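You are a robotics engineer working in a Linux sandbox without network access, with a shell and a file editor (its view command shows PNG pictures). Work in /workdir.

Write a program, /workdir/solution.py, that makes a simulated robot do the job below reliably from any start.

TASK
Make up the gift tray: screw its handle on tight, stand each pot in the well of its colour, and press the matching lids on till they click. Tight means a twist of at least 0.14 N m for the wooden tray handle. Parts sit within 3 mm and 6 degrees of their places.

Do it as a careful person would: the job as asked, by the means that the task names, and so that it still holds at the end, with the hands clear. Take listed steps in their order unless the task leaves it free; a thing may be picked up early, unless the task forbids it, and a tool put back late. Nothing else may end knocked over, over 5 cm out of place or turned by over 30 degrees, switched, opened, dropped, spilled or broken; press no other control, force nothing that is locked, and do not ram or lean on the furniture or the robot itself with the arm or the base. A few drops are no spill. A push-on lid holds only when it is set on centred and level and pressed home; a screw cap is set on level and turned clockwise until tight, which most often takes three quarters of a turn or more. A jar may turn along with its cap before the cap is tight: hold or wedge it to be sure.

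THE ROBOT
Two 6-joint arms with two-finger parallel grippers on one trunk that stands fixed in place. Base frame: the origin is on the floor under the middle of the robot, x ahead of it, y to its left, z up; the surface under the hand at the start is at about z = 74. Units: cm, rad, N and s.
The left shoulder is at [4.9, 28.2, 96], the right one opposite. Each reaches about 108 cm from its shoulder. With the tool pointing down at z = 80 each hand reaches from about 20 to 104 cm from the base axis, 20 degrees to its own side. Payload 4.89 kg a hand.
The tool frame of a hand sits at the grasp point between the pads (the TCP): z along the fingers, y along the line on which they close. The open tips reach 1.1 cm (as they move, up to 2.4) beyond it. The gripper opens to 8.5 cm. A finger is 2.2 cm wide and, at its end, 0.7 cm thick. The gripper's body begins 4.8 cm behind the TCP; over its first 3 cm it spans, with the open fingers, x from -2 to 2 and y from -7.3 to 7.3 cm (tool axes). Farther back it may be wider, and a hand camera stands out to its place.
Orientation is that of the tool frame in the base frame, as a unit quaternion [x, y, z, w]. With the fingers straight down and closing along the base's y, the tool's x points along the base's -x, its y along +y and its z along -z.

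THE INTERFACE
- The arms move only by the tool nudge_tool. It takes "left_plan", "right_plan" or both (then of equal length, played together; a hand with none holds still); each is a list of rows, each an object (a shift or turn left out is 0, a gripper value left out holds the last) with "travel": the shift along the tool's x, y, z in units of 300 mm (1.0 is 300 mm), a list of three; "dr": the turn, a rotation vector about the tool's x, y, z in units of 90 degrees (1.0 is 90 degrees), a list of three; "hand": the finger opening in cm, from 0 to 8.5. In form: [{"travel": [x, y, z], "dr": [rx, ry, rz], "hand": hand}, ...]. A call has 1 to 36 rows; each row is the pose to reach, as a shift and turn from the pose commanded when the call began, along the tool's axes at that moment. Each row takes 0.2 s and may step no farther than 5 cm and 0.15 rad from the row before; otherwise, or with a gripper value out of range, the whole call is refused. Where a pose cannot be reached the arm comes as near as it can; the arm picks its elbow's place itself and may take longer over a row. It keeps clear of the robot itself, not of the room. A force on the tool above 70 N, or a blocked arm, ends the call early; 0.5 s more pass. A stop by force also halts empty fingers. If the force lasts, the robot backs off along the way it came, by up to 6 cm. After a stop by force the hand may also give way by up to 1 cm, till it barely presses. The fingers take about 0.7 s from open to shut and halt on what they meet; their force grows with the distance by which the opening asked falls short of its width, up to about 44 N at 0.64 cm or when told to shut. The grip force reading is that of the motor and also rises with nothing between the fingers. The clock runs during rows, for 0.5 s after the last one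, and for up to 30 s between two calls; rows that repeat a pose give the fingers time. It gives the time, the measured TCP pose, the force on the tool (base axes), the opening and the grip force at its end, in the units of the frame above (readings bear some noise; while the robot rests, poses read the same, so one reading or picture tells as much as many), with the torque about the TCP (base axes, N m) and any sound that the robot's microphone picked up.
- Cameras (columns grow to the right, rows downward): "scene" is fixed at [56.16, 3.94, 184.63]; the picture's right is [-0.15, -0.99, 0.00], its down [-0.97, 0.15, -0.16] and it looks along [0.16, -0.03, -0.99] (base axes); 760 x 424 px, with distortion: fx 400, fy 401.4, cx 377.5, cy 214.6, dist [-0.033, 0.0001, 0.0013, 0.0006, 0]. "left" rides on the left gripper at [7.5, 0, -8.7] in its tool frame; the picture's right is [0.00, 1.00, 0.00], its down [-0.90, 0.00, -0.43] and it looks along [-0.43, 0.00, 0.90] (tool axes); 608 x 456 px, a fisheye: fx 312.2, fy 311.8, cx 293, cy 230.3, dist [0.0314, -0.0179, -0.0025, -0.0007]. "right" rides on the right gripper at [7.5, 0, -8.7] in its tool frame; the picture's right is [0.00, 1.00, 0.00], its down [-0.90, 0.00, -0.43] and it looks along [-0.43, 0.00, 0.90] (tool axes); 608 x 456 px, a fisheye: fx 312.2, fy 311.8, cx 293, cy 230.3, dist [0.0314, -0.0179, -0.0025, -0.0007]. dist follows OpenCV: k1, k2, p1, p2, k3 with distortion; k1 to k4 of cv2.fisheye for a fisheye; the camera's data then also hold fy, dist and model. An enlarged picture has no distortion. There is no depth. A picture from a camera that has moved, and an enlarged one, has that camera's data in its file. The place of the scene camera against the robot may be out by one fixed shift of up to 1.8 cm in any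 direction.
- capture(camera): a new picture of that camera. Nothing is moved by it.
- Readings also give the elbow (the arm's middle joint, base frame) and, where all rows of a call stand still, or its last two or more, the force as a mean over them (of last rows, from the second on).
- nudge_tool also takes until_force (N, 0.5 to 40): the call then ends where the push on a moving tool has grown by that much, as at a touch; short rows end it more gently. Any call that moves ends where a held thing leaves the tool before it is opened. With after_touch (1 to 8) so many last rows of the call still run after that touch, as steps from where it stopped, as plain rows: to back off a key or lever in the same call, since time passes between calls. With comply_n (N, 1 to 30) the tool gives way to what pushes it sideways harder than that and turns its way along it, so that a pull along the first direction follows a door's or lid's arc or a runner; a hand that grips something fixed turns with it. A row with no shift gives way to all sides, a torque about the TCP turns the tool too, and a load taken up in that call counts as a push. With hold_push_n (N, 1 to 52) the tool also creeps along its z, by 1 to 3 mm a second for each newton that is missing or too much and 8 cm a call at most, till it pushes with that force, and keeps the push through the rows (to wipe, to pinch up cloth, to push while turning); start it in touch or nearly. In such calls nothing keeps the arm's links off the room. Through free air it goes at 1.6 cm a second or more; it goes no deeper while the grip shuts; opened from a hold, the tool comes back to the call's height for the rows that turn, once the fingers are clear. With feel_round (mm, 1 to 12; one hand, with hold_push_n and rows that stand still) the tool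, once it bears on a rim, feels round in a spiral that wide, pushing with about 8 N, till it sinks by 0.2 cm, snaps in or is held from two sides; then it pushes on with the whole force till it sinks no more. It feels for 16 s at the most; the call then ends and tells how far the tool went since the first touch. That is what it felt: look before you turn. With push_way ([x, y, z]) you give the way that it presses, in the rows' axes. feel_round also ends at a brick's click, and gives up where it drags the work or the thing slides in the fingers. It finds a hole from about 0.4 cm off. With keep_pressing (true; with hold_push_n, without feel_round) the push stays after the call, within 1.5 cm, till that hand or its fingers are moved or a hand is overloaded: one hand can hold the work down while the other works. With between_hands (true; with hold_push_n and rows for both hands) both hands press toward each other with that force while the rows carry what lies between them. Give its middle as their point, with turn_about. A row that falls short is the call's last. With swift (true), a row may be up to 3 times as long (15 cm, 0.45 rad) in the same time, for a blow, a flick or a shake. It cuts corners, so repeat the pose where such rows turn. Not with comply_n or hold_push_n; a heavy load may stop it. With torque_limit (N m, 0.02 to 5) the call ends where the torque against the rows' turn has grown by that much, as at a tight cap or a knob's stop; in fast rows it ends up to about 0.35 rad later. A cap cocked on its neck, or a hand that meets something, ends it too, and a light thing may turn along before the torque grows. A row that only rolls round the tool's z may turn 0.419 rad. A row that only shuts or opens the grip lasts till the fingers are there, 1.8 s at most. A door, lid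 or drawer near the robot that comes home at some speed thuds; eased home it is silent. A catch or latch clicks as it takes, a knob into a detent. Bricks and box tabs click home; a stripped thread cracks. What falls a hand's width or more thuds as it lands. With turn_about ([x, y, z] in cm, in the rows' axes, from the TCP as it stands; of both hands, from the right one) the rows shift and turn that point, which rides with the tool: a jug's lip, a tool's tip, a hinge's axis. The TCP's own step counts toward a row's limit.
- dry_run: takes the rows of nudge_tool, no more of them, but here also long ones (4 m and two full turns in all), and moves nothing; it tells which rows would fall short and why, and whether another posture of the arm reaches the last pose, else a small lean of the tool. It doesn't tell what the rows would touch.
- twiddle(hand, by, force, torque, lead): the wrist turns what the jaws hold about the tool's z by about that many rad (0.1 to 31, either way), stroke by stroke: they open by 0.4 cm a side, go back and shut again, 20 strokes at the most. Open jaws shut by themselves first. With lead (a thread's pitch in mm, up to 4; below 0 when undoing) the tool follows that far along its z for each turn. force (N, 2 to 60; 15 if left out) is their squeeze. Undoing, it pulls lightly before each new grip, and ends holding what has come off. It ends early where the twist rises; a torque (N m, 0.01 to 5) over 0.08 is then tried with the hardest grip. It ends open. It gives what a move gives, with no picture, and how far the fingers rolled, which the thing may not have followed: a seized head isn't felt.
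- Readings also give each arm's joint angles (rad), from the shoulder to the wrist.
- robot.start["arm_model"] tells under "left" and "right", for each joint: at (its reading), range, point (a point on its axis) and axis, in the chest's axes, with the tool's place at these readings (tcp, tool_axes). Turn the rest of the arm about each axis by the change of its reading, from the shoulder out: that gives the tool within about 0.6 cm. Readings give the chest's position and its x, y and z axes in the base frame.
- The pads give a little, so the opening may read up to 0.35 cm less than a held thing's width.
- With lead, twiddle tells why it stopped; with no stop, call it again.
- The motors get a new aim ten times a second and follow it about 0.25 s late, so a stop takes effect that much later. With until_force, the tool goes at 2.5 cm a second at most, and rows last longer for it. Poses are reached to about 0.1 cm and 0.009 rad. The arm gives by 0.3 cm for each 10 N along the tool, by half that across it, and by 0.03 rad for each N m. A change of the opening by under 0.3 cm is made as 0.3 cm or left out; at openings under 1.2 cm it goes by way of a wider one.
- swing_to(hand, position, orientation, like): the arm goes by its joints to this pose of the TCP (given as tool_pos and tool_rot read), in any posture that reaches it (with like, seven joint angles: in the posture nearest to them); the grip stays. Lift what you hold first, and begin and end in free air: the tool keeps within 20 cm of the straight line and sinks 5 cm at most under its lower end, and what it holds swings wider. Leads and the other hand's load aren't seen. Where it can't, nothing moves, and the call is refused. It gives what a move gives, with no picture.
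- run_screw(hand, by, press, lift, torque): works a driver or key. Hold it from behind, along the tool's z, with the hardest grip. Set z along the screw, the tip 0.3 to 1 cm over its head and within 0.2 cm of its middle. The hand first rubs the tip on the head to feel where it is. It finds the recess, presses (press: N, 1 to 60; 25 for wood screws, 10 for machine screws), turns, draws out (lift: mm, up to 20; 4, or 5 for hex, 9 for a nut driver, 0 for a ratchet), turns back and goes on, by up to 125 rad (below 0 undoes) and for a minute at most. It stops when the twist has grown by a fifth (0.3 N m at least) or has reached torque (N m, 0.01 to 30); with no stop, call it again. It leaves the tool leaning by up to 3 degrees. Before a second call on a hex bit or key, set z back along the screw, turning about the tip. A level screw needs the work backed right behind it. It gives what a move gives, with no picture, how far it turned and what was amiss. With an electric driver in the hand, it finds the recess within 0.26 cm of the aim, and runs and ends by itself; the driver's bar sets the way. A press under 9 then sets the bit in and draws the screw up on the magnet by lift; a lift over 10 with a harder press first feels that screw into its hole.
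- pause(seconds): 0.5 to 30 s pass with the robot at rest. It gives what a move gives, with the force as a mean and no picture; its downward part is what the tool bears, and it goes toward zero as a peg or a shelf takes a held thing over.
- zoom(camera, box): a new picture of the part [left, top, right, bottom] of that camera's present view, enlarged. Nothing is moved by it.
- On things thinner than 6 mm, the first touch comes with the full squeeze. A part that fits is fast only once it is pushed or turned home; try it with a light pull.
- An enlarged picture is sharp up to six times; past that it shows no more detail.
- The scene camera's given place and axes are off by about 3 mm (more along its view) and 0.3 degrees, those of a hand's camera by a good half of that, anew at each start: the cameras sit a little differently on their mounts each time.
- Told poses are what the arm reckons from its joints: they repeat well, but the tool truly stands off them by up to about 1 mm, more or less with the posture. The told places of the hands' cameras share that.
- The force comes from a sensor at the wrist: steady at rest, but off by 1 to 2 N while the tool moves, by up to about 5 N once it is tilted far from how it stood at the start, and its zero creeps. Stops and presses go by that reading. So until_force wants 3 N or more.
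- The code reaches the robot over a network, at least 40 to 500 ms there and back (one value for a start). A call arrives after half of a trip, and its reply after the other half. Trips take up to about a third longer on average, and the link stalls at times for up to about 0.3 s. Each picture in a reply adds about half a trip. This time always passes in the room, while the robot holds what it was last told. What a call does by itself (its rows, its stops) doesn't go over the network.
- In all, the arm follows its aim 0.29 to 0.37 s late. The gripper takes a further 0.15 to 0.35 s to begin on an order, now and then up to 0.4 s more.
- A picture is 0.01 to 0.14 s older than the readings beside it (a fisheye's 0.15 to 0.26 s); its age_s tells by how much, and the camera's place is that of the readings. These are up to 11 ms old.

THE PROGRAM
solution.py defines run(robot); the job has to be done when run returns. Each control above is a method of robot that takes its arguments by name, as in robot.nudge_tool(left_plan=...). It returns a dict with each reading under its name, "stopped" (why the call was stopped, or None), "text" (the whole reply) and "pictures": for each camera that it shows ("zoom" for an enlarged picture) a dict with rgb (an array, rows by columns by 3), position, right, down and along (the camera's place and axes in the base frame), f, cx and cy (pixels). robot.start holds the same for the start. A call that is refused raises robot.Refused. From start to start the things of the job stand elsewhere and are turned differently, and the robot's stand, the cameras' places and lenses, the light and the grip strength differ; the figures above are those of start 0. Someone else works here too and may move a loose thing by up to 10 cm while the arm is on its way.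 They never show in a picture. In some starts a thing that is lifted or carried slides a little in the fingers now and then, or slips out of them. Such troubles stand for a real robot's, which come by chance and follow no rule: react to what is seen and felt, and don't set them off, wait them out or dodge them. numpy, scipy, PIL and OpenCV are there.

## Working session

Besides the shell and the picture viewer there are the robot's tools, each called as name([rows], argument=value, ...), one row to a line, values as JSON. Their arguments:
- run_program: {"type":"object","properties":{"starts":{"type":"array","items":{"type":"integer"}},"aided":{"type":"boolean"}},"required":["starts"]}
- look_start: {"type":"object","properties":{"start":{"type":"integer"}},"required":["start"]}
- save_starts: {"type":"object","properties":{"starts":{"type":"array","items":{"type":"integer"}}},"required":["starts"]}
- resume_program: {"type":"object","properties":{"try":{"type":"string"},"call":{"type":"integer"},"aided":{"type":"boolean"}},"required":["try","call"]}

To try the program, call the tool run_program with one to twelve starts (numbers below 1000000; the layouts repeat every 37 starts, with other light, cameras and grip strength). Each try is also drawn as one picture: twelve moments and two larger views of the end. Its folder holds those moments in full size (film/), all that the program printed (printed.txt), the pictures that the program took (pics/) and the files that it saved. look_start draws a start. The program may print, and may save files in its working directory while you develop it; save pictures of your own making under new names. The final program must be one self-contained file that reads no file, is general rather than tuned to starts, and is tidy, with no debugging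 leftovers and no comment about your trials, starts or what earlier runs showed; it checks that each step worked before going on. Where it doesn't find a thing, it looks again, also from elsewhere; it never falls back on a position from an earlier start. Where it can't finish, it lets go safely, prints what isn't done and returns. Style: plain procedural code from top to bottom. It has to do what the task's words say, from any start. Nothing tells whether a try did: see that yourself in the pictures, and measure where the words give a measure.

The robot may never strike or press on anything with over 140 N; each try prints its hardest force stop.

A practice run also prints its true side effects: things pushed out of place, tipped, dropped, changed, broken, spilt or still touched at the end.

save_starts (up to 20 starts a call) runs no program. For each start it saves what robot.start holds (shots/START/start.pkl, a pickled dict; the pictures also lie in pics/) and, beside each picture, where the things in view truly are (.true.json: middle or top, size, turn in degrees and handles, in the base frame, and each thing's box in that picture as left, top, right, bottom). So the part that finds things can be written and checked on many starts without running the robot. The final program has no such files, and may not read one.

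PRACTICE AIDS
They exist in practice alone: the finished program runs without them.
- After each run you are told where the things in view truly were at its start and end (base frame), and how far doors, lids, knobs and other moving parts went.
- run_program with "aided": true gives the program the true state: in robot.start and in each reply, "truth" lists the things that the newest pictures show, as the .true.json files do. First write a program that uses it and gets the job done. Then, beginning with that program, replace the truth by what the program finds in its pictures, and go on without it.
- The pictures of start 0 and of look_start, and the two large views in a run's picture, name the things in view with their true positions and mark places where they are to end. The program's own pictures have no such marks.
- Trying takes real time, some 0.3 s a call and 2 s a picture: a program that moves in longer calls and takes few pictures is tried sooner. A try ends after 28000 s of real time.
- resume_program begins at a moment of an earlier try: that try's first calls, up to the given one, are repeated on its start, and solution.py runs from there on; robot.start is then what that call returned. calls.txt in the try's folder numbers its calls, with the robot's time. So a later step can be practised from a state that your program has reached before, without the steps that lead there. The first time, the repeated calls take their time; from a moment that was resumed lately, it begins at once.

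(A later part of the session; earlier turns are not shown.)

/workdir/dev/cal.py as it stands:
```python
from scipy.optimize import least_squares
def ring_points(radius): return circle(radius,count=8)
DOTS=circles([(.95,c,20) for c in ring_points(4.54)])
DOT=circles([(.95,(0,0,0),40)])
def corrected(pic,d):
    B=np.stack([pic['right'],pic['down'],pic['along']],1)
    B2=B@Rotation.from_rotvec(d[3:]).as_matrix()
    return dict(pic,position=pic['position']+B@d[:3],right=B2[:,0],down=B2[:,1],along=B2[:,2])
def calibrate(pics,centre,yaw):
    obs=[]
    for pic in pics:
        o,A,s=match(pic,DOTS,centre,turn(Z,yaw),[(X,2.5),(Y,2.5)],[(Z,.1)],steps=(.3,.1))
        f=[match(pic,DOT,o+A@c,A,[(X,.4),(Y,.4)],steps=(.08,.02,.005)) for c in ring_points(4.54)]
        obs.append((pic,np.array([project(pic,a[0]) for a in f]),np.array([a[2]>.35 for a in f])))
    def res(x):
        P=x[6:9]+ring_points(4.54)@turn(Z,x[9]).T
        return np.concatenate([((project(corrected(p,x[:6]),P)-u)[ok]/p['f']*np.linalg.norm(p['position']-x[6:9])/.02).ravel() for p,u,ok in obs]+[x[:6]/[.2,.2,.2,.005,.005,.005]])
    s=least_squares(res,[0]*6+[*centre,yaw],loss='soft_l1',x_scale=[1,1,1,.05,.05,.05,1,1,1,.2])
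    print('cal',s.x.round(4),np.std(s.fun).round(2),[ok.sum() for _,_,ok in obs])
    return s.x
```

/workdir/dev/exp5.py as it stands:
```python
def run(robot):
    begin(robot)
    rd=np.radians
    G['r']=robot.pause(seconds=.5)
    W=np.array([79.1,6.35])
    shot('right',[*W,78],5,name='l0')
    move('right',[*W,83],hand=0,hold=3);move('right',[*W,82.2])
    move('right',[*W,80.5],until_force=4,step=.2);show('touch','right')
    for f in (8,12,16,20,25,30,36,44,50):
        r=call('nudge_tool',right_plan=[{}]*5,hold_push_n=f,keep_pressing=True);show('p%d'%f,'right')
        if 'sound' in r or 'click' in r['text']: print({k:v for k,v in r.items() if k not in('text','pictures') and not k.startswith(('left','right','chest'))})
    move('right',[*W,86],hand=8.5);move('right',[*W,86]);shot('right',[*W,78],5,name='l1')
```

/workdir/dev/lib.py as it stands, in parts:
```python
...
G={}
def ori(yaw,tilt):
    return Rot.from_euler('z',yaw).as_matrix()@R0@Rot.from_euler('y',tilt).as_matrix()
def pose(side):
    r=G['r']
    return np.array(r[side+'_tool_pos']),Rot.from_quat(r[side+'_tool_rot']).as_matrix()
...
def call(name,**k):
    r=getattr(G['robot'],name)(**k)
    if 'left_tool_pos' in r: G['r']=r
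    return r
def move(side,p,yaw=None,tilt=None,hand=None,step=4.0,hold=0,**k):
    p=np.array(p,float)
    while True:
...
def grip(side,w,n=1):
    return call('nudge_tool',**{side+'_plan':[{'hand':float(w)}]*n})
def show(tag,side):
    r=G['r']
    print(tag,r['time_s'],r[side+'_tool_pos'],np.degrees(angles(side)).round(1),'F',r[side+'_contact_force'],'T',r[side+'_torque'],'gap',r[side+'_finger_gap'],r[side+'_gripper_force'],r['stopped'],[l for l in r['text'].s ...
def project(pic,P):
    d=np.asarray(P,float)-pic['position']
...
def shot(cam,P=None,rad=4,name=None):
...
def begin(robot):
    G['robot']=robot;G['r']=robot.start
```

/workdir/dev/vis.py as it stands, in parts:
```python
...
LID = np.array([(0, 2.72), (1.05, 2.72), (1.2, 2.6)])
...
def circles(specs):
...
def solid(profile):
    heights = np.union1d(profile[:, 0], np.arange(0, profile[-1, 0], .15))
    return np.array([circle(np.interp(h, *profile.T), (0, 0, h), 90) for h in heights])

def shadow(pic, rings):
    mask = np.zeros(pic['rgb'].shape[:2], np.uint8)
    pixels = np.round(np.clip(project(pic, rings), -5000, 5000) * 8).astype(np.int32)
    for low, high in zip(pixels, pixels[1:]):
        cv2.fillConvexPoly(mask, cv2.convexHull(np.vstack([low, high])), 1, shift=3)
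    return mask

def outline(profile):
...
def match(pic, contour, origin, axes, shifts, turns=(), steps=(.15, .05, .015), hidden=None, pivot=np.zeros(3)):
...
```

resume_program(try="runs/004_start0", call=100)

```text
start 0: the program crashed; ended at 159 s after 1 calls; force stops 0; side effects: none; picture: runs/007_start0/film.png
truly, at the start (base frame, cm): wooden gift tray middle [85.1, 0.3, 75.7], turned 89.0 degrees; red band pot middle [66.7, 13.1, 76.1], turned 167.0 degrees; blue band pot middle [67.0, -3.4, 76.1], turned -91.0 degrees; yellow band pot middle [84.3, 22.2, 76.1], turned -45.0 degrees; purple band pot middle [64.0, 26.9, 76.1], turned -30.0 degrees; green band pot middle [93.6, 34.2, 76.1], turned -36.0 degrees; orange band pot middle [72.8, 27.5, 76.1], turned -176.0 degrees; white band pot middle [74.6, 18.9, 76.1], turned -15.0 degrees; black band pot middle [93.6, 20.0, 76.1], turned 19.0 degrees; red pot lid middle [74.6, -31.8, 74.6], turned 25.0 degrees; blue pot lid middle [84.3, -18.3, 74.6], turned 137.0 degrees; yellow pot lid middle [74.8, -18.3, 74.6], turned -45.0 degrees; purple pot lid middle [97.0, -39.0, 74.6], turned 146.0 degrees; green pot lid middle [64.3, -12.7, 74.6], turned 134.0 degrees; orange pot lid middle [94.7, -29.8, 74.6], turned 137.0 degrees; white pot lid middle [83.5, -27.3, 74.6], turned 24.0 degrees
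truly, at the end (base frame, cm): wooden gift tray middle [85.1, 0.3, 75.7], turned 89.0 degrees; red band pot middle [66.7, 13.1, 76.1], turned 167.0 degrees; blue band pot middle [67.0, -3.4, 76.1], turned -91.0 degrees; yellow band pot middle [84.3, 22.2, 76.1], turned -45.0 degrees; purple band pot middle [79.1, 6.4, 76.8], turned 13.0 degrees; green band pot middle [93.6, 34.2, 76.1], turned -36.0 degrees; orange band pot middle [72.8, 27.5, 76.1], turned -176.0 degrees; white band pot middle [74.6, 18.9, 76.1], turned -15.0 degrees; black band pot middle [93.6, 20.0, 76.1], turned 19.0 degrees; red pot lid middle [74.6, -31.8, 74.6], turned 25.0 degrees; blue pot lid middle [84.3, -18.3, 74.6], turned 137.0 degrees; yellow pot lid middle [74.8, -18.3, 74.6], turned -45.0 degrees; purple pot lid middle [97.0, -39.0, 74.6], turned 146.0 degrees; green pot lid middle [79.1, 6.4, 78.6], turned 132.0 degrees; orange pot lid middle [94.7, -29.8, 74.6], turned 137.0 degrees; white pot lid middle [83.5, -27.3, 74.6], turned 24.0 degrees
Traceback (most recent call last):
  File "solution.py", line 205, in run
    shot('right',[*W,78],5,name='l0')
    ~~~~^^^^^^^^^^^^^^^^^^^^^^^^^^^^^
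  File "solution.py", line 59, in shot
    base=dict(G['robot'].start['pictures'][cam])
              ~~~~~~~~~~~~~~~~~~~~~~~~~~~~^^^^^
KeyError: 'right'
```

```bash
cd /workdir; python3 - <<'EOF'
s=open('dev/lib.py').read()
s=s.replace("base=dict(G['robot'].start['pictures'][cam])","base=dict(G['robot'].start['pictures'].get(cam) or G.get('pic'+cam) or G.setdefault('pic'+cam,call('capture',camera=cam)['pictures'][cam]))")
open('dev/lib.py','w').write(s)
EOF
cat dev/lib.py dev/vis.py dev/cal.py dev/exp5.py > solution.py
```

```text
(no output)
```

resume_program(try="runs/004_start0", call=100)

```text
start 0: the program ran to its end; ended at 183 s after 18 calls; force stops 0; side effects: none; picture: runs/008_start0/film.png
truly, at the start (base frame, cm): wooden gift tray middle [85.1, 0.3, 75.7], turned 89.0 degrees; red band pot middle [66.7, 13.1, 76.1], turned 167.0 degrees; blue band pot middle [67.0, -3.4, 76.1], turned -91.0 degrees; yellow band pot middle [84.3, 22.2, 76.1], turned -45.0 degrees; purple band pot middle [64.0, 26.9, 76.1], turned -30.0 degrees; green band pot middle [93.6, 34.2, 76.1], turned -36.0 degrees; orange band pot middle [72.8, 27.5, 76.1], turned -176.0 degrees; white band pot middle [74.6, 18.9, 76.1], turned -15.0 degrees; black band pot middle [93.6, 20.0, 76.1], turned 19.0 degrees; red pot lid middle [74.6, -31.8, 74.6], turned 25.0 degrees; blue pot lid middle [84.3, -18.3, 74.6], turned 137.0 degrees; yellow pot lid middle [74.8, -18.3, 74.6], turned -45.0 degrees; purple pot lid middle [97.0, -39.0, 74.6], turned 146.0 degrees; green pot lid middle [64.3, -12.7, 74.6], turned 134.0 degrees; orange pot lid middle [94.7, -29.8, 74.6], turned 137.0 degrees; white pot lid middle [83.5, -27.3, 74.6], turned 24.0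 degrees
truly, at the end (base frame, cm): wooden gift tray middle [85.1, 0.3, 75.7], turned 89.0 degrees; red band pot middle [66.7, 13.1, 76.1], turned 167.0 degrees; blue band pot middle [67.0, -3.4, 76.1], turned -91.0 degrees; yellow band pot middle [84.3, 22.2, 76.1], turned -45.0 degrees; purple band pot middle [79.3, 6.3, 76.8], turned 13.0 degrees; green band pot middle [93.6, 34.2, 76.1], turned -36.0 degrees; orange band pot middle [72.8, 27.5, 76.1], turned -176.0 degrees; white band pot middle [74.6, 18.9, 76.1], turned -15.0 degrees; black band pot middle [93.6, 20.0, 76.1], turned 19.0 degrees; red pot lid middle [74.6, -31.8, 74.6], turned 25.0 degrees; blue pot lid middle [84.3, -18.3, 74.6], turned 137.0 degrees; yellow pot lid middle [74.8, -18.3, 74.6], turned -45.0 degrees; purple pot lid middle [97.0, -39.0, 74.6], turned 146.0 degrees; green pot lid middle [79.3, 6.3, 78.6], turned 132.0 degrees; orange pot lid middle [94.7, -29.8, 74.6], turned 137.0 degrees; white pot lid middle [83.5, -27.3, 74.6], turned 24.0 degrees
touch 163.6 [79.11, 6.35, 81.59] [44.2 -0.3] F [-0.2, 0.4, 1.0] T [-0.11, -0.02, 0.01] gap 0.0 34.3 stopped in row 7 (right hand): the force on the tool changed by as much as was asked; the commanded pose now lies on the row's line, as far along as the tool got ["stopped in row 7 (right hand): the force on the tool changed by as much as was asked; the commanded pose now lies on the row's line, as far along as the tool got"]
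p8 165.4 [79.13, 6.36, 81.56] [44.2 -0.3] F [-1.2, 0.2, 8.2] T [-0.16, 0.06, 0.01] gap 0.0 33.6 None []
p12 167.2 [79.11, 6.39, 81.54] [44.2 -0.4] F [-0.3, -0.3, 12.0] T [-0.18, 0.03, 0.0] gap 0.0 33.3 None []
p16 168.9 [79.16, 6.36, 81.55] [44.2 -0.5] F [-1.9, 0.9, 15.5] T [-0.14, 0.08, 0.01] gap 0.0 33.9 None []
p20 170.7 [79.15, 6.37, 81.53] [44.2 -0.6] F [-1.1, 0.5, 20.7] T [-0.14, 0.05, 0.0] gap 0.0 34.0 None []
p25 172.5 [79.17, 6.37, 81.51] [44.2 -0.7] F [-2.0, 0.5, 26.2] T [-0.25, 0.09, 0.01] gap 0.0 33.9 None []
p30 174.3 [79.2, 6.38, 81.5] [44.2 -0.7] F [-2.7, 0.1, 29.8] T [-0.26, 0.1, 0.01] gap 0.0 34.2 None []
p36 176.1 [79.2, 6.39, 81.43] [44.2 -0.8] F [-1.9, -0.6, 35.0] T [-0.29, 0.18, 0.01] gap 0.0 33.8 None []
p44 177.8 [79.21, 6.4, 81.41] [44.2 -0.8] F [-4.0, -1.9, 44.6] T [-0.35, 0.2, 0.01] gap 0.0 33.8 None []
p50 179.6 [79.22, 6.41, 81.39] [44.2 -0.8] F [-5.7, -3.7, 49.8] T [-0.27, 0.2, 0.01] gap 0.0 33.7 None []
```

```bash
cd /workdir; python3 - <<'EOF'
s=open('dev/lib.py').read()
s=s.replace("    if 'left_tool_pos' in r: G['r']=r\n","""    if 'left_tool_pos' in r: G['r']=r
    odd={k:v for k,v in r.items() if k not in ('text','pictures','stopped','time_s','truth') and not k.startswith('chest') and not k.endswith(('tool_pos','tool_rot','contact_force','_torque','finger_gap','gripper_force','joint angles','elbow','z of'))}
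    if odd and name!='zoom': print('ODD',name,odd)
""").replace(",r['stopped'],[l for l in r['text'].split('\\n') if not l.startswith(('left','right','chest','time_s'))])",",(r['stopped'] or '')[:70])")
open('dev/lib.py','w').write(s)
EOF
tail -32 runs/004_start0/calls.txt | tr '\n' ';'
cat > dev/exp5.py <<'EOF'
def run(robot):
    begin(robot)
    rd=np.radians
    call('pause',seconds=.5)
    W=np.array([79.15,6.4]);show('start','right')
    move('right',[*W,80.9]);move('right',[*W,79.8],until_force=3,step=.15);show('touch','right')
    grip('right',6.4,3);show('open','right')
    move('right',[*W,83]);move('right',[*W,83],hand=0,hold=3);move('right',[*W,82.2])
    move('right',[*W,80.5],until_force=3,step=.2);show('touch','right')
    for f in (5,8,12,16,22,30,40,50):
        r=call('nudge_tool',right_plan=[{}]*5,hold_push_n=f,keep_pressing=True);show('p%d'%f,'right')
    move('right',[*W,84]);move('right',[*W,84],hand=6.4,hold=3);move('right',[*W,80.3],step=1);grip('right',5,4);move('right',[*W,81.1],step=.3,hold=3);show('pull','right')
    shot('right',[*W,78],5,name='l1')
EOF
cat dev/lib.py dev/vis.py dev/cal.py dev/exp5.py > solution.py
```

```text
69 117.5 s nudge_tool;70 120.1 s nudge_tool;71 120.2 s zoom;72 121.7 s nudge_tool;73 123.9 s nudge_tool;74 125.0 s nudge_tool;75 126.0 s nudge_tool;76 126.1 s zoom;77 127.6 s nudge_tool;78 128.9 s nudge_tool;79 130.3 s nudge_tool;80 131.7 s nudge_tool;81 133.1 s nudge_tool;82 134.4 s nudge_tool;83 135.8 s nudge_tool;84 137.2 s nudge_tool;85 138.6 s nudge_tool;86 139.9 s nudge_tool;87 141.3 s nudge_tool;88 142.7 s nudge_tool;89 144.1 s nudge_tool;90 145.4 s nudge_tool;91 146.8 s nudge_tool;92 148.2 s nudge_tool;93 149.6 s nudge_tool;94 151.0 s nudge_tool;95 152.3 s nudge_tool;96 153.7 s nudge_tool;97 153.8 s zoom;98 156.3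 s nudge_tool;99 157.5 s nudge_tool;100 157.6 s zoom;
```

resume_program(try="runs/004_start0", call=77)

```text
start 0: the program ran to its end; ended at 162 s after 23 calls; force stops 0; side effects: gift lid green is still touched; picture: runs/009_start0/film.png
truly, at the start (base frame, cm): wooden gift tray middle [85.1, 0.3, 75.7], turned 89.0 degrees; red band pot middle [66.7, 13.1, 76.1], turned 167.0 degrees; blue band pot middle [67.0, -3.4, 76.1], turned -91.0 degrees; yellow band pot middle [84.3, 22.2, 76.1], turned -45.0 degrees; purple band pot middle [64.0, 26.9, 76.1], turned -30.0 degrees; green band pot middle [93.6, 34.2, 76.1], turned -36.0 degrees; orange band pot middle [72.8, 27.5, 76.1], turned -176.0 degrees; white band pot middle [74.6, 18.9, 76.1], turned -15.0 degrees; black band pot middle [93.6, 20.0, 76.1], turned 19.0 degrees; red pot lid middle [74.6, -31.8, 74.6], turned 25.0 degrees; blue pot lid middle [84.3, -18.3, 74.6], turned 137.0 degrees; yellow pot lid middle [74.8, -18.3, 74.6], turned -45.0 degrees; purple pot lid middle [97.0, -39.0, 74.6], turned 146.0 degrees; green pot lid middle [64.3, -12.7, 74.6], turned 134.0 degrees; orange pot lid middle [94.7, -29.8, 74.6], turned 137.0 degrees; white pot lid middle [83.5, -27.3, 74.6], turned 24.0 degrees
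truly, at the end (base frame, cm): wooden gift tray middle [85.1, 0.3, 75.7], turned 89.0 degrees; red band pot middle [66.7, 13.1, 76.1], turned 167.0 degrees; blue band pot middle [67.0, -3.4, 76.1], turned -91.0 degrees; yellow band pot middle [84.3, 22.2, 76.1], turned -45.0 degrees; purple band pot middle [79.0, 6.4, 76.8], turned 14.0 degrees; green band pot middle [93.6, 34.2, 76.1], turned -36.0 degrees; orange band pot middle [72.8, 27.5, 76.1], turned -176.0 degrees; white band pot middle [74.6, 18.9, 76.1], turned -15.0 degrees; black band pot middle [93.6, 20.0, 76.1], turned 19.0 degrees; red pot lid middle [74.6, -31.8, 74.6], turned 25.0 degrees; blue pot lid middle [84.3, -18.3, 74.6], turned 137.0 degrees; yellow pot lid middle [74.8, -18.3, 74.6], turned -45.0 degrees; purple pot lid middle [97.0, -39.0, 74.6], turned 146.0 degrees; green pot lid middle [79.0, 6.3, 79.4], turned 133.0 degrees; orange pot lid middle [94.7, -29.8, 74.6], turned 137.0 degrees; white pot lid middle [83.5, -27.3, 74.6], turned 24.0 degrees
e now lies on the row's line, as far along as the tool got"}
touch 138.7 [79.11, 6.42, 81.61] [44.  -0.2] F [-0.7, -0.1, 1.3] T [0.02, -0.09, 0.02] gap 0.0 33.9 stopped in row 5 (right hand): the force on the tool changed by as muc
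ODD nudge_tool {'left_mean force': [0.0, 0.0, -0.41], 'right_mean force': [-1.16, -0.33, 3.93], 'right_still pressing with': 5}
p5 140.7 [79.12, 6.43, 81.59] [44.  -0.2] F [-1.2, -0.5, 4.3] T [0.0, -0.07, 0.02] gap 0.0 33.3 
ODD nudge_tool {'left_mean force': [0.0, 0.01, -0.39], 'right_mean force': [-1.67, -0.58, 7.07], 'right_still pressing with': 8}
p8 142.5 [79.14, 6.44, 81.57] [44.  -0.2] F [-1.7, -0.5, 7.7] T [-0.03, -0.07, 0.02] gap 0.0 33.9 
ODD nudge_tool {'left_mean force': [0.04, -0.03, -0.42], 'right_mean force': [-2.49, -1.14, 11.13], 'right_still pressing with': 12}
p12 144.3 [79.18, 6.45, 81.51] [44.1 -0.3] F [-2.5, -1.2, 11.5] T [-0.04, -0.03, 0.02] gap 0.0 33.8 
ODD nudge_tool {'left_mean force': [-0.01, 0.01, -0.42], 'right_mean force': [-2.58, -1.63, 15.1], 'right_still pressing with': 16}
p16 146.0 [79.21, 6.47, 81.49] [44.  -0.3] F [-3.1, -1.5, 16.4] T [-0.06, -0.02, 0.02] gap 0.0 34.0 
ODD nudge_tool {'left_mean force': [-0.03, -0.01, -0.44], 'right_mean force': [-2.18, -0.7, 20.62], 'right_still pressing with': 22}
p22 147.8 [79.22, 6.46, 81.47] [44.  -0.6] F [-2.4, -0.9, 22.4] T [-0.01, -0.02, 0.02] gap 0.0 34.0 
ODD nudge_tool {'left_mean force': [0.02, 0.03, -0.47], 'right_mean force': [-3.63, -1.46, 28.35], 'right_still pressing with': 30}
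p30 149.6 [79.27, 6.48, 81.46] [44.  -0.6] F [-4.1, -1.6, 30.9] T [-0.09, 0.05, 0.01] gap 0.0 33.6 
ODD nudge_tool {'left_mean force': [0.01, 0.0, -0.46], 'right_mean force': [-4.14, -2.44, 37.64], 'right_still pressing with': 40}
p40 151.4 [79.3, 6.5, 81.44] [44.  -0.7] F [-3.5, -2.7, 39.3] T [-0.13, 0.11, 0.02] gap 0.0 34.0 
ODD nudge_tool {'left_mean force': [-0.05, -0.05, -0.48], 'right_mean force': [-5.55, -3.84, 47.82], 'right_still pressing with': 50}
p50 153.2 [79.31, 6.51, 81.42] [44.  -0.7] F [-5.9, -4.0, 50.0] T [-0.24, 0.22, 0.02] gap 0.0 34.1 
ODD nudge_tool {'left_mean force': [-0.1, 0.01, -0.27], 'right_mean force': [0.02, 0.41, -0.09]}
ODD nudge_tool {'left_mean force': [-0.03, 0.05, -0.22], 'right_mean force': [-0.09, -0.01, 0.41]}
ODD nudge_tool {'left_mean force': [-0.09, 0.07, -0.2], 'right_mean force': [-0.63, 0.1, -0.35]}
pull 161.7 [79.13, 6.39, 81.07] [44.2 -0.1] F [-0.7, 0.0, -0.4] T [-0.01, -0.1, 0.0] gap 5.44 20.8 
ODD capture {'taken': ''}
```

```bash
cd /workdir; sed -i "s/'elbow','z of'))/'elbow','z of','mean force','pressing with'))/; s/if odd and name!='zoom'/if odd and name not in ('zoom','capture')/" dev/lib.py
cat > dev/exp5.py <<'EOF'
def run(robot):
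    begin(robot)
    rd=np.radians
    call('pause',seconds=.5)
    d=np.array([-6.88e-02,1.81e-01,1.072e-01,3.7e-03,2e-03,-7.9e-03])
    L=outline(np.array([(0,2.73),(1.1,2.73),(1.22,2.62)]))
    t=rd(20);y=rd(-145)
    move('right',[85,-39,90],y,0,hand=7);move('right',[96,-39,82],y,t)
    pic=corrected(shot('right',[97,-39,74.6],4.5,name='l0'),d)
    o,A,s=match(pic,L,[97,-39,74.05],np.eye(3),[(X,1),(Y,1)]);print(o,s)
    R=ori(y,t);fw=np.array([R[0,2],R[1,2],0]);fw/=np.linalg.norm(fw)
    corner=o+[0,0,.15]-.8*fw
    p=corner-2.0*R[:,2]+1.1*R[:,0]
    move('right',p+[0,0,2]);move('right',p,step=.7,until_force=5);show('down','right')
    grip('right',4.9,4);show('grip','right')
    p0,Rm=pose('right');oh,Ah=Rm.T@(o-p0),Rm.T@A
    def inhand(n):
        p0,Rm=pose('right')
        pic=corrected(shot('right',p0+Rm@oh,4.5,name=n),d)
        o,A,s=match(pic,L,p0+Rm@oh,Rm@Ah,[(Rm[:,0],.6),(Rm[:,1],.2),(Rm[:,2],.6)],[(Rm[:,1],.15)]);print(n,(Rm.T@(o-p0)).round(3),A[:,2].round(3),s)
        return Rm.T@(o-p0),Rm.T@A
    print(oh);inhand('l1')
    move('right',p+[-3,0,15]);W=np.array([79.1,6.35,78.0])
    move('right',W+[0,0,15]);move('right',W+[0,0,6]-R@oh,y,t)
    oh,Ah=inhand('l2')
    pic=corrected(shot('right',W+[0,0,1],4.5,name='l3'),d)
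    p0,Rm=pose('right')
    pot=circles([(1.1,(0,0,0),40),(2.2,(0,0,0),40),(2.375,(0,0,0),40)])
    o,A,s=match(pic,pot,W+[0,0,1.05],np.eye(3),[(X,.6),(Y,.6)],hidden=shadow(pic,p0+(oh+solid(LID)@Ah.T)@Rm.T));print('pot',o,s)
    W[:2]=o[:2]
    move('right',W+[0,0,1.5]-R@oh,y,t);move('right',W+[0,0,-.5]-R@oh,y,t,until_force=3,step=.15);show('touch','right')
    p0,Rm=pose('right');print(p0+Rm@oh)
    grip('right',6.4,3);show('open','right')
    move('right',p0+[0,0,3]);grip('right',0,3)
    p=W+[0,0,1.2]-2.38*R[:,2]+1.1*R[:,0]
    move('right',p+[0,0,.6]);move('right',p-[0,0,1],until_force=3,step=.2);show('touch','right')
    for f in (5,8,12,16,22,30,40,50):
        r=call('nudge_tool',right_plan=[{}]*5,hold_push_n=f,keep_pressing=True,push_way=[float(v) for v in -R[2]]);show('p%d'%f,'right')
    move('right',p0+[0,0,4]);move('right',p0+[0,0,4],hand=6.4,hold=3);move('right',p0,step=1);grip('right',5,4);move('right',p0+[0,0,.8],step=.3,hold=3);show('pull','right')
    shot('right',W,5,name='l4')
EOF
cat dev/lib.py dev/vis.py dev/cal.py dev/exp5.py > solution.py; sed -n 62,68p runs/004_start0/calls.txt
```

```text
62 103.3 s nudge_tool
63 104.6 s nudge_tool
64 107.0 s nudge_tool
65 108.2 s nudge_tool
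66 108.3 s zoom
67 112.2 s nudge_tool
68 115.3 s nudge_tool
```

resume_program(try="runs/004_start0", call=67)

```text
start 0: the program ran to its end; ended at 168 s after 36 calls; force stops 0; side effects: gift lid purple is still touched; picture: runs/010_start0/film.png
truly, at the start (base frame, cm): wooden gift tray middle [85.1, 0.3, 75.7], turned 89.0 degrees; red band pot middle [66.7, 13.1, 76.1], turned 167.0 degrees; blue band pot middle [67.0, -3.4, 76.1], turned -91.0 degrees; yellow band pot middle [84.3, 22.2, 76.1], turned -45.0 degrees; purple band pot middle [64.0, 26.9, 76.1], turned -30.0 degrees; green band pot middle [93.6, 34.2, 76.1], turned -36.0 degrees; orange band pot middle [72.8, 27.5, 76.1], turned -176.0 degrees; white band pot middle [74.6, 18.9, 76.1], turned -15.0 degrees; black band pot middle [93.6, 20.0, 76.1], turned 19.0 degrees; red pot lid middle [74.6, -31.8, 74.6], turned 25.0 degrees; blue pot lid middle [84.3, -18.3, 74.6], turned 137.0 degrees; yellow pot lid middle [74.8, -18.3, 74.6], turned -45.0 degrees; purple pot lid middle [97.0, -39.0, 74.6], turned 146.0 degrees; green pot lid middle [64.3, -12.7, 74.6], turned 134.0 degrees; orange pot lid middle [94.7, -29.8, 74.6], turned 137.0 degrees; white pot lid middle [83.5, -27.3, 74.6], turned 24.0 degrees
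truly, at the end (base frame, cm): wooden gift tray middle [85.0, 0.2, 75.7], turned 89.0 degrees; red band pot middle [66.7, 13.1, 76.1], turned 167.0 degrees; blue band pot middle [67.0, -3.4, 76.1], turned -91.0 degrees; yellow band pot middle [84.3, 22.2, 76.1], turned -45.0 degrees; purple band pot middle [79.0, 6.4, 77.5], turned 13.0 degrees; green band pot middle [93.6, 34.2, 76.1], turned -36.0 degrees; orange band pot middle [72.8, 27.5, 76.1], turned -176.0 degrees; white band pot middle [74.6, 18.9, 76.1], turned -15.0 degrees; black band pot middle [93.6, 20.0, 76.1], turned 19.0 degrees; red pot lid middle [74.6, -31.8, 74.6], turned 25.0 degrees; blue pot lid middle [84.3, -18.3, 74.6], turned 137.0 degrees; yellow pot lid middle [74.8, -18.3, 74.6], turned -45.0 degrees; purple pot lid middle [78.9, 6.4, 79.4], turned 146.0 degrees; green pot lid middle [64.3, -12.7, 74.6], turned 134.0 degrees; orange pot lid middle [94.7, -29.8, 74.6], turned 137.0 degrees; white pot lid middle [83.5, -27.3, 74.6], turned 24.0 degrees
[ 97.   -39.1   74.05] 0.5746533274650574
down 123.7 [96.62, -39.36, 76.47] [-145.   20.] F [0.7, -1.2, 0.9] T [0.1, 0.15, 0.08] gap 7.04 0.0 
grip 126.0 [96.62, -39.35, 76.47] [-145.   20.] F [1.0, -1.2, 0.9] T [0.11, 0.19, 0.09] gap 5.44 25.7 
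[-0.40211735  0.01157245  2.42929367]
l1 [-0.552 -0.003  2.444] [0.078 0.054 0.995] 0.5290409326553345
l2 [-0.387  0.062  2.399] [0.02  0.014 1.   ] 0.6139019131660461
pot [79.1   6.35 79.05] 0.0
ODD nudge_tool {'stopped in row 12 (right hand)': "the force on the tool changed by as much as was asked; the commanded pose now lies on the row's line, as far along as the tool got"}
touch 137.4 [78.69, 6.14, 80.59] [-145.    19.7] F [0.1, -0.8, 2.4] T [0.0, 0.05, 0.02] gap 5.44 25.3 stopped in row 12 (right hand): the force on the tool changed by as mu
[79.08011414  6.35450039 78.20000802]
open 139.2 [78.69, 6.14, 80.59] [-145.    19.7] F [0.1, -0.7, 1.5] T [0.01, 0.08, 0.02] gap 6.4 0.1 
ODD nudge_tool {'stopped in row 6 (right hand)': "the force on the tool changed by as much as was asked; the commanded pose now lies on the row's line, as far along as the tool got"}
touch 145.2 [79.34, 6.48, 81.94] [-145.    19.6] F [1.2, -0.8, 2.6] T [0.02, 0.23, 0.05] gap 0.0 34.3 stopped in row 6 (right hand): the force on the tool changed by as muc
p5 146.9 [79.34, 6.48, 81.92] [-145.    19.7] F [1.0, -0.8, 5.0] T [0.02, 0.22, 0.06] gap 0.0 33.6 
p8 148.7 [79.36, 6.49, 81.9] [-145.    19.8] F [0.9, -1.2, 8.2] T [0.02, 0.23, 0.06] gap 0.0 33.4 
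p12 150.5 [79.37, 6.5, 81.88] [-145.    19.7] F [0.4, -1.6, 11.5] T [0.02, 0.23, 0.06] gap 0.0 33.8 
ODD nudge_tool {'heard': 'snap'}
p16 152.3 [79.33, 6.48, 81.75] [-145.    19.9] F [1.3, -2.1, 13.5] T [0.04, 0.17, 0.06] gap 0.0 33.8 
p22 154.1 [79.35, 6.49, 81.73] [-145.    20.1] F [-0.2, -2.8, 21.4] T [0.0, 0.21, 0.05] gap 0.0 34.2 
p30 155.8 [79.38, 6.5, 81.71] [-145.    20.3] F [-1.6, -3.8, 29.6] T [-0.02, 0.24, 0.06] gap 0.0 33.9 
p40 157.6 [79.42, 6.49, 81.7] [-144.9   20.6] F [-2.7, -2.8, 39.5] T [-0.01, 0.3, 0.06] gap 0.0 34.0 
p50 159.4 [79.44, 6.49, 81.69] [-145.    20.9] F [-2.8, -4.0, 50.9] T [-0.01, 0.29, 0.08] gap 0.0 33.5 
pull 168.1 [78.68, 6.16, 81.35] [-144.9   19.7] F [0.2, -0.4, -0.5] T [0.02, 0.04, -0.01] gap 5.44 21.2
```

```bash
cd /workdir; cat > dev/exp4.py <<'EOF'
def run(robot):
    begin(robot)
    rd=np.radians
    call('pause',seconds=.5)
    T=np.array([85.05,.3,76.05]);a=-.212+rd(157.5)
    y=a-np.pi;t=rd(-30);R=ori(y,t)
    s=T+11.3*np.array([np.cos(a),np.sin(a),0])
    p=s-2.38*R[:,2]-1.1*R[:,0]
    move('left',p+[-5,3,14],y,t,hand=0);move('left',p+[0,0,1.]);move('left',p-[0,0,1],until_force=4,step=.2);show('touch','left')
    call('nudge_tool',left_plan=[{}]*8,hold_push_n=20,keep_pressing=True,push_way=[float(v) for v in -R[2]]);show('press','left')
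    move('right',T+[0,0,9.5],rd(25),0,step=1.5);show('down','right')
    for tq in (.2,.25,.3):
        r=call('twiddle',hand='right',by=6,force=15,torque=tq,lead=1);show('tw','right');show('  ','left')
    move('right',T+[0,0,9.5],rd(60),0,step=1.5);call('pause',seconds=.5);show('free','right')
    grip('right',0,4);show('grip','right')
    for i in range(14):
        call('nudge_tool',right_plan=[{'dr':[0,0,.02]}]*3);show('turn','right')
    show('  ','left')
    grip('right',5,4)
EOF
cat dev/lib.py dev/vis.py dev/cal.py dev/exp4.py > solution.py; tail -1 runs/006_start0/calls.txt
```

```text
91 253.8 s zoom
```

resume_program(try="runs/006_start0", call=91)

```text
start 0: the program ran to its end; ended at 334 s after 27 calls; force stops 0; side effects: gift base is still touched; picture: runs/011_start0/film.png
truly, at the start (base frame, cm): wooden gift tray middle [85.1, 0.3, 75.7], turned 89.0 degrees; red band pot middle [66.7, 13.1, 76.1], turned 167.0 degrees; blue band pot middle [67.0, -3.4, 76.1], turned -91.0 degrees; yellow band pot middle [84.3, 22.2, 76.1], turned -45.0 degrees; purple band pot middle [64.0, 26.9, 76.1], turned -30.0 degrees; green band pot middle [93.6, 34.2, 76.1], turned -36.0 degrees; orange band pot middle [72.8, 27.5, 76.1], turned -176.0 degrees; white band pot middle [74.6, 18.9, 76.1], turned -15.0 degrees; black band pot middle [93.6, 20.0, 76.1], turned 19.0 degrees; red pot lid middle [74.6, -31.8, 74.6], turned 25.0 degrees; blue pot lid middle [84.3, -18.3, 74.6], turned 137.0 degrees; yellow pot lid middle [74.8, -18.3, 74.6], turned -45.0 degrees; purple pot lid middle [97.0, -39.0, 74.6], turned 146.0 degrees; green pot lid middle [64.3, -12.7, 74.6], turned 134.0 degrees; orange pot lid middle [94.7, -29.8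, 74.6], turned 137.0 degrees; white pot lid middle [83.5, -27.3, 74.6], turned 24.0 degrees
truly, at the end (base frame, cm): wooden gift tray middle [84.8, -0.1, 75.7], turned 75.0 degrees; red band pot middle [66.7, 13.1, 76.1], turned 167.0 degrees; blue band pot middle [67.0, -3.4, 76.1], turned -91.0 degrees; yellow band pot middle [84.3, 22.2, 76.1], turned -45.0 degrees; purple band pot middle [64.0, 26.9, 76.1], turned -30.0 degrees; green band pot middle [93.6, 34.2, 76.1], turned -36.0 degrees; orange band pot middle [72.8, 27.5, 76.1], turned -176.0 degrees; white band pot middle [74.6, 18.9, 76.1], turned -15.0 degrees; black band pot middle [93.6, 20.0, 76.1], turned 19.0 degrees; red pot lid middle [74.6, -31.8, 74.6], turned 25.0 degrees; blue pot lid middle [84.3, -18.3, 74.6], turned 137.0 degrees; yellow pot lid middle [74.8, -18.3, 74.6], turned -45.0 degrees; purple pot lid middle [97.0, -39.0, 74.6], turned 146.0 degrees; green pot lid middle [64.3, -12.7, 74.6], turned 134.0 degrees; orange pot lid middle [94.7, -29.8, 74.6], turned 137.0 degrees; white pot lid middle [83.5, -27.3, 74.6], turned 24.0 degrees
 [-5.3, 1.5, 18.8] T [0.03, -0.06, 0.03] gap 0.0 34.2 the twist at the wrist rose to the torque asked for
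ODD twiddle {'fingers rolled': 0.0, 'strokes': 2}
tw 292.8 [85.08, 0.18, 85.65] [16.4 -0.8] F [-0.2, 0.2, -0.1] T [-0.05, -0.05, -0.01] gap 4.67 0.1 the twist at the wrist rose to the torque asked for
   292.8 [75.55, 6.94, 78.6] [-34.6 -30.5] F [-5.4, 2.3, 19.6] T [-0.02, -0.04, 0.0] gap 0.0 33.7 the twist at the wrist rose to the torque asked for
ODD twiddle {'fingers rolled': 0.0, 'strokes': 2}
tw 306.4 [85.11, 0.16, 85.65] [ 8.1 -1.1] F [-0.9, -0.3, -0.3] T [0.05, -0.13, 0.0] gap 4.67 0.1 the twist at the wrist rose to the torque asked for
   306.4 [75.55, 6.94, 78.6] [-34.6 -30.5] F [-5.7, 2.6, 20.0] T [-0.04, -0.04, -0.02] gap 0.0 33.9 the twist at the wrist rose to the torque asked for
free 309.9 [85.1, 0.27, 85.49] [60.  -0.2] F [0.0, 0.1, 0.1] T [-0.03, 0.01, 0.01] gap 4.67 0.1 
grip 312.1 [85.11, 0.24, 85.56] [60. -0.] F [-0.7, -3.0, 0.9] T [0.0, 0.0, 0.03] gap 3.17 44.0 
turn 313.5 [85.11, 0.24, 85.56] [58.9 -0. ] F [0.5, -2.9, 0.2] T [-0.01, 0.08, 0.24] gap 3.17 43.5 
turn 314.9 [85.12, 0.25, 85.55] [57.5  0.1] F [0.5, -3.1, 0.3] T [0.03, 0.01, 0.55] gap 3.17 44.2 
turn 316.2 [85.13, 0.27, 85.55] [56.1  0.1] F [0.7, -2.1, 0.3] T [-0.11, 0.02, 0.55] gap 3.17 43.7 
turn 317.6 [85.13, 0.24, 85.56] [54.   0.1] F [1.8, -0.1, 0.5] T [-0.15, -0.03, 0.6] gap 3.17 43.8 
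turn 319.0 [85.14, 0.26, 85.55] [52.3  0.2] F [1.4, -1.2, 2.3] T [-0.26, -0.03, 0.56] gap 3.17 43.4 
turn 320.4 [85.14, 0.23, 85.55] [50.1  0.1] F [3.2, -3.3, 1.0] T [-0.2, -0.21, 0.51] gap 3.2 43.7 
turn 321.7 [85.16, 0.25, 85.54] [48.2  0.1] F [0.9, -2.0, 1.6] T [-0.12, -0.2, 0.49] gap 3.2 43.8 
turn 323.1 [85.13, 0.21, 85.54] [46.2  0.2] F [2.0, -3.0, 1.0] T [-0.15, -0.17, 0.43] gap 3.2 44.2 
turn 324.5 [85.14, 0.16, 85.54] [44.6  0.3] F [3.0, -2.6, 0.9] T [-0.07, -0.08, 0.36] gap 3.17 43.6 
turn 325.9 [85.14, 0.13, 85.53] [42.7  0.1] F [3.4, -2.8, 2.2] T [-0.13, -0.09, 0.42] gap 3.17 43.6 
turn 327.3 [85.15, 0.13, 85.54] [41.   0.1] F [3.6, -5.0, -0.2] T [0.0, -0.05, 0.45] gap 3.17 43.7 
turn 328.6 [85.16, 0.11, 85.54] [39.2  0.2] F [2.7, -5.3, 2.1] T [-0.15, -0.05, 0.49] gap 3.17 44.2 
turn 330.0 [85.15, 0.13, 85.53] [37.5  0.3] F [3.3, -5.8, 0.7] T [0.06, -0.15, 0.53] gap 3.17 43.9 
turn 331.4 [85.18, 0.11, 85.54] [35.7  0.3] F [3.3, -4.9, 0.6] T [-0.22, -0.23, 0.56] gap 3.17 44.2 
   331.4 [75.54, 6.9, 78.6] [-34.7 -30.5] F [-5.9, 1.6, 20.0] T [0.0, 0.02, -0.05] gap 0.0 33.9
```

```bash
cd /workdir; cat > dev/exp6.py <<'EOF'
def run(robot):
    begin(robot)
    move('right',[36,-46,102],0,0); move('left',[36,46,102],0,0)
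    tiles=[]
    for x in (0,370):
        for y in (0,206):
            tiles.append(call('zoom',camera='scene',box=[x,y,x+390,y+218])['pictures']['zoom'])
    pickle.dump(tiles,open('tiles.pkl','wb'))
    t=[t for t in robot.start['truth'] if 'band' in t['name']]
    t=min(t,key=lambda t:np.hypot(t['centre'][0]-66,t['centre'][1]-30));p=np.array(t['centre'])
    move('left',[60,30,98],0,0);shot('left',name='wide')
    if abs(robot.start['left_tool_pos'][0]-69.55)<.1:
        move('left',p+[0,0,8],0,0,hand=6.4);move('left',p+[0,0,2.5],step=1,until_force=5)
        for w in (4.7,4.4,4.1,3.8,3.4,0):
            grip('left',w,4);show('w%g'%w,'left')
        shot('left',p,4,name='crush')
        grip('left',6.4,4);move('left',p+[0,0,8]);shot('left',p,4,name='after')
EOF
cat dev/lib.py dev/exp6.py > solution.py
```

```text
(no output)
```

run_program(starts=[2,9,16], aided=true)

```text
start 2: the program ran to its end; ended at 27 s after 20 calls; force stops 0; side effects: none; picture: runs/012_start2/film.png
truly, at the start (base frame, cm): wooden gift tray middle [83.0, -1.1, 75.7], turned -89.0 degrees; red band pot middle [65.2, 27.1, 76.1], turned -129.0 degrees; blue band pot middle [61.5, 16.6, 76.1], turned 111.0 degrees; yellow band pot middle [88.1, 21.5, 76.1], turned -101.0 degrees; purple band pot middle [65.1, 4.5, 76.1], turned 73.0 degrees; green band pot middle [68.3, 38.7, 76.1], turned 80.0 degrees; orange band pot middle [69.9, 18.5, 76.1], turned -1.0 degrees; white band pot middle [77.8, 19.7, 76.1], turned 117.0 degrees; black band pot middle [76.4, 32.6, 76.1], turned 82.0 degrees; red pot lid middle [67.1, -21.8, 74.6], turned -152.0 degrees; blue pot lid middle [91.0, -19.7, 74.6], turned -29.0 degrees; yellow pot lid middle [80.3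, -19.8, 74.6], turned -148.0 degrees; purple pot lid middle [81.8, -31.6, 74.6], turned 32.0 degrees; green pot lid middle [65.6, -9.7, 74.6], turned -103.0 degrees; orange pot lid middle [97.4, -30.2, 74.6], turned 31.0 degrees; white pot lid middle [73.2, -36.4, 74.6], turned 10.0 degrees
truly, at the end (base frame, cm): wooden gift tray middle [83.0, -1.1, 75.7], turned -89.0 degrees; red band pot middle [65.2, 27.1, 76.1], turned -129.0 degrees; blue band pot middle [61.5, 16.6, 76.1], turned 111.0 degrees; yellow band pot middle [88.1, 21.5, 76.1], turned -101.0 degrees; purple band pot middle [65.1, 4.5, 76.1], turned 73.0 degrees; green band pot middle [68.3, 38.7, 76.1], turned 80.0 degrees; orange band pot middle [69.9, 18.5, 76.1], turned -1.0 degrees; white band pot middle [77.8, 19.7, 76.1], turned 117.0 degrees; black band pot middle [76.4, 32.6, 76.1], turned 82.0 degrees; red pot lid middle [67.1, -21.8, 74.6], turned -152.0 degrees; blue pot lid middle [91.0, -19.7, 74.6], turned -29.0 degrees; yellow pot lid middle [80.3, -19.8, 74.6], turned -148.0 degrees; purple pot lid middle [81.8, -31.6, 74.6], turned 32.0 degrees; green pot lid middle [65.6, -9.7, 74.6], turned -103.0 degrees; orange pot lid middle [97.4, -30.2, 74.6], turned 31.0 degrees; white pot lid middle [73.2, -36.4, 74.6], turned 10.0 degrees
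w4.7 14.7 [65.21, 27.06, 78.61] [ 0.5 -0. ] F [0.0, -0.1, 0.4] T [0.02, 0.02, 0.0] gap 4.72 0.0 
w4.4 16.2 [65.21, 27.05, 78.63] [ 0.5 -0. ] F [0.1, -0.2, 1.0] T [0.02, 0.01, 0.0] gap 4.6 2.6 
w4.1 18.2 [65.21, 27.05, 78.65] [ 0.5 -0.1] F [-0.2, 0.0, 1.0] T [-0.01, 0.0, 0.0] gap 4.47 12.1 
w3.8 20.3 [65.21, 27.05, 78.66] [ 0.5 -0. ] F [-0.3, 0.0, 0.6] T [-0.02, -0.03, 0.01] gap 4.43 18.7 
w3.4 22.1 [65.23, 27.04, 78.67] [ 0.5 -0.1] F [0.0, 0.1, 3.0] T [0.02, 0.02, 0.0] gap 4.41 30.9 
w0 23.6 [65.23, 27.04, 78.67] [ 0.5 -0.1] F [-0.1, 0.1, 3.4] T [-0.03, -0.01, 0.01] gap 4.41 31.4

start 9: the program ran to its end; ended at 9 s after 8 calls; force stops 0; side effects: none; picture: runs/012_start9/film.png
truly, at the start (base frame, cm): wooden gift tray middle [80.5, -1.5, 75.7], turned -90.0 degrees; red band pot middle [98.8, 24.7, 76.1], turned 142.0 degrees; blue band pot middle [63.6, 14.6, 76.1], turned -60.0 degrees; yellow band pot middle [89.6, 34.5, 76.1], turned -153.0 degrees; purple band pot middle [67.4, 38.0, 76.1], turned -79.0 degrees; green band pot middle [80.7, 31.1, 76.1], turned 18.0 degrees; orange band pot middle [85.1, 22.2, 76.1], turned 68.0 degrees; white band pot middle [65.7, 27.4, 76.1], turned 67.0 degrees; black band pot middle [76.7, 21.7, 76.1], turned -162.0 degrees; red pot lid middle [69.5, -26.1, 74.6], turned -93.0 degrees; blue pot lid middle [91.9, -19.7, 74.6], turned -107.0 degrees; yellow pot lid middle [62.7, -5.1, 74.6], turned 107.0 degrees; purple pot lid middle [101.2, -30.3, 74.6], turned 16.0 degrees; green pot lid middle [93.2, -38.5, 74.6], turned -79.0 degrees; orange pot lid middle [61.6, -19.2, 74.6], turned -76.0 degrees; white pot lid middle [84.6, -35.2, 74.6], turned -112.0 degrees
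truly, at the end (base frame, cm): wooden gift tray middle [80.5, -1.5, 75.7], turned -90.0 degrees; red band pot middle [98.8, 24.7, 76.1], turned 142.0 degrees; blue band pot middle [63.6, 14.6, 76.1], turned -60.0 degrees; yellow band pot middle [89.6, 34.5, 76.1], turned -153.0 degrees; purple band pot middle [67.4, 38.0, 76.1], turned -79.0 degrees; green band pot middle [80.7, 31.1, 76.1], turned 18.0 degrees; orange band pot middle [85.1, 22.2, 76.1], turned 68.0 degrees; white band pot middle [65.7, 27.4, 76.1], turned 67.0 degrees; black band pot middle [76.7, 21.7, 76.1], turned -162.0 degrees; red pot lid middle [69.5, -26.1, 74.6], turned -93.0 degrees; blue pot lid middle [91.9, -19.7, 74.6], turned -107.0 degrees; yellow pot lid middle [62.7, -5.1, 74.6], turned 107.0 degrees; purple pot lid middle [101.2, -30.3, 74.6], turned 16.0 degrees; green pot lid middle [93.2, -38.5, 74.6], turned -79.0 degrees; orange pot lid middle [61.6, -19.2, 74.6], turned -76.0 degrees; white pot lid middle [84.6, -35.2, 74.6], turned -112.0 degrees

start 16: the program ran to its end; ended at 8 s after 8 calls; force stops 0; side effects: none; picture: runs/012_start16/film.png
truly, at the start (base frame, cm): wooden gift tray middle [82.6, -0.4, 75.7], turned -98.0 degrees; red band pot middle [62.4, 7.3, 76.1], turned 73.0 degrees; blue band pot middle [94.5, 22.0, 76.1], turned -11.0 degrees; yellow band pot middle [68.2, 31.2, 76.1], turned -77.0 degrees; purple band pot middle [64.2, 38.4, 76.1], turned -103.0 degrees; green band pot middle [76.9, 32.8, 76.1], turned 108.0 degrees; orange band pot middle [75.7, 23.1, 76.1], turned 56.0 degrees; white band pot middle [92.0, 33.4, 76.1], turned 173.0 degrees; black band pot middle [67.6, 22.7, 76.1], turned -142.0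 degrees; red pot lid middle [67.3, -29.8, 74.6], turned 57.0 degrees; blue pot lid middle [90.5, -36.0, 74.6], turned 42.0 degrees; yellow pot lid middle [81.3, -24.7, 74.6], turned 56.0 degrees; purple pot lid middle [90.1, -23.2, 74.6], turned -101.0 degrees; green pot lid middle [63.4, -5.7, 74.6], turned -24.0 degrees; orange pot lid middle [61.9, -38.9, 74.6], turned -160.0 degrees; white pot lid middle [66.5, -19.1, 74.6], turned 87.0 degrees
truly, at the end (base frame, cm): wooden gift tray middle [82.6, -0.4, 75.7], turned -98.0 degrees; red band pot middle [62.4, 7.3, 76.1], turned 73.0 degrees; blue band pot middle [94.5, 22.0, 76.1], turned -11.0 degrees; yellow band pot middle [68.2, 31.2, 76.1], turned -77.0 degrees; purple band pot middle [64.2, 38.4, 76.1], turned -103.0 degrees; green band pot middle [76.9, 32.8, 76.1], turned 108.0 degrees; orange band pot middle [75.7, 23.1, 76.1], turned 56.0 degrees; white band pot middle [92.0, 33.4, 76.1], turned 173.0 degrees; black band pot middle [67.6, 22.7, 76.1], turned -142.0 degrees; red pot lid middle [67.3, -29.8, 74.6], turned 57.0 degrees; blue pot lid middle [90.5, -36.0, 74.6], turned 42.0 degrees; yellow pot lid middle [81.3, -24.7, 74.6], turned 56.0 degrees; purple pot lid middle [90.1, -23.2, 74.6], turned -101.0 degrees; green pot lid middle [63.4, -5.7, 74.6], turned -24.0 degrees; orange pot lid middle [61.9, -38.9, 74.6], turned -160.0 degrees; white pot lid middle [66.5, -19.1, 74.6], turned 87.0 degrees
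```

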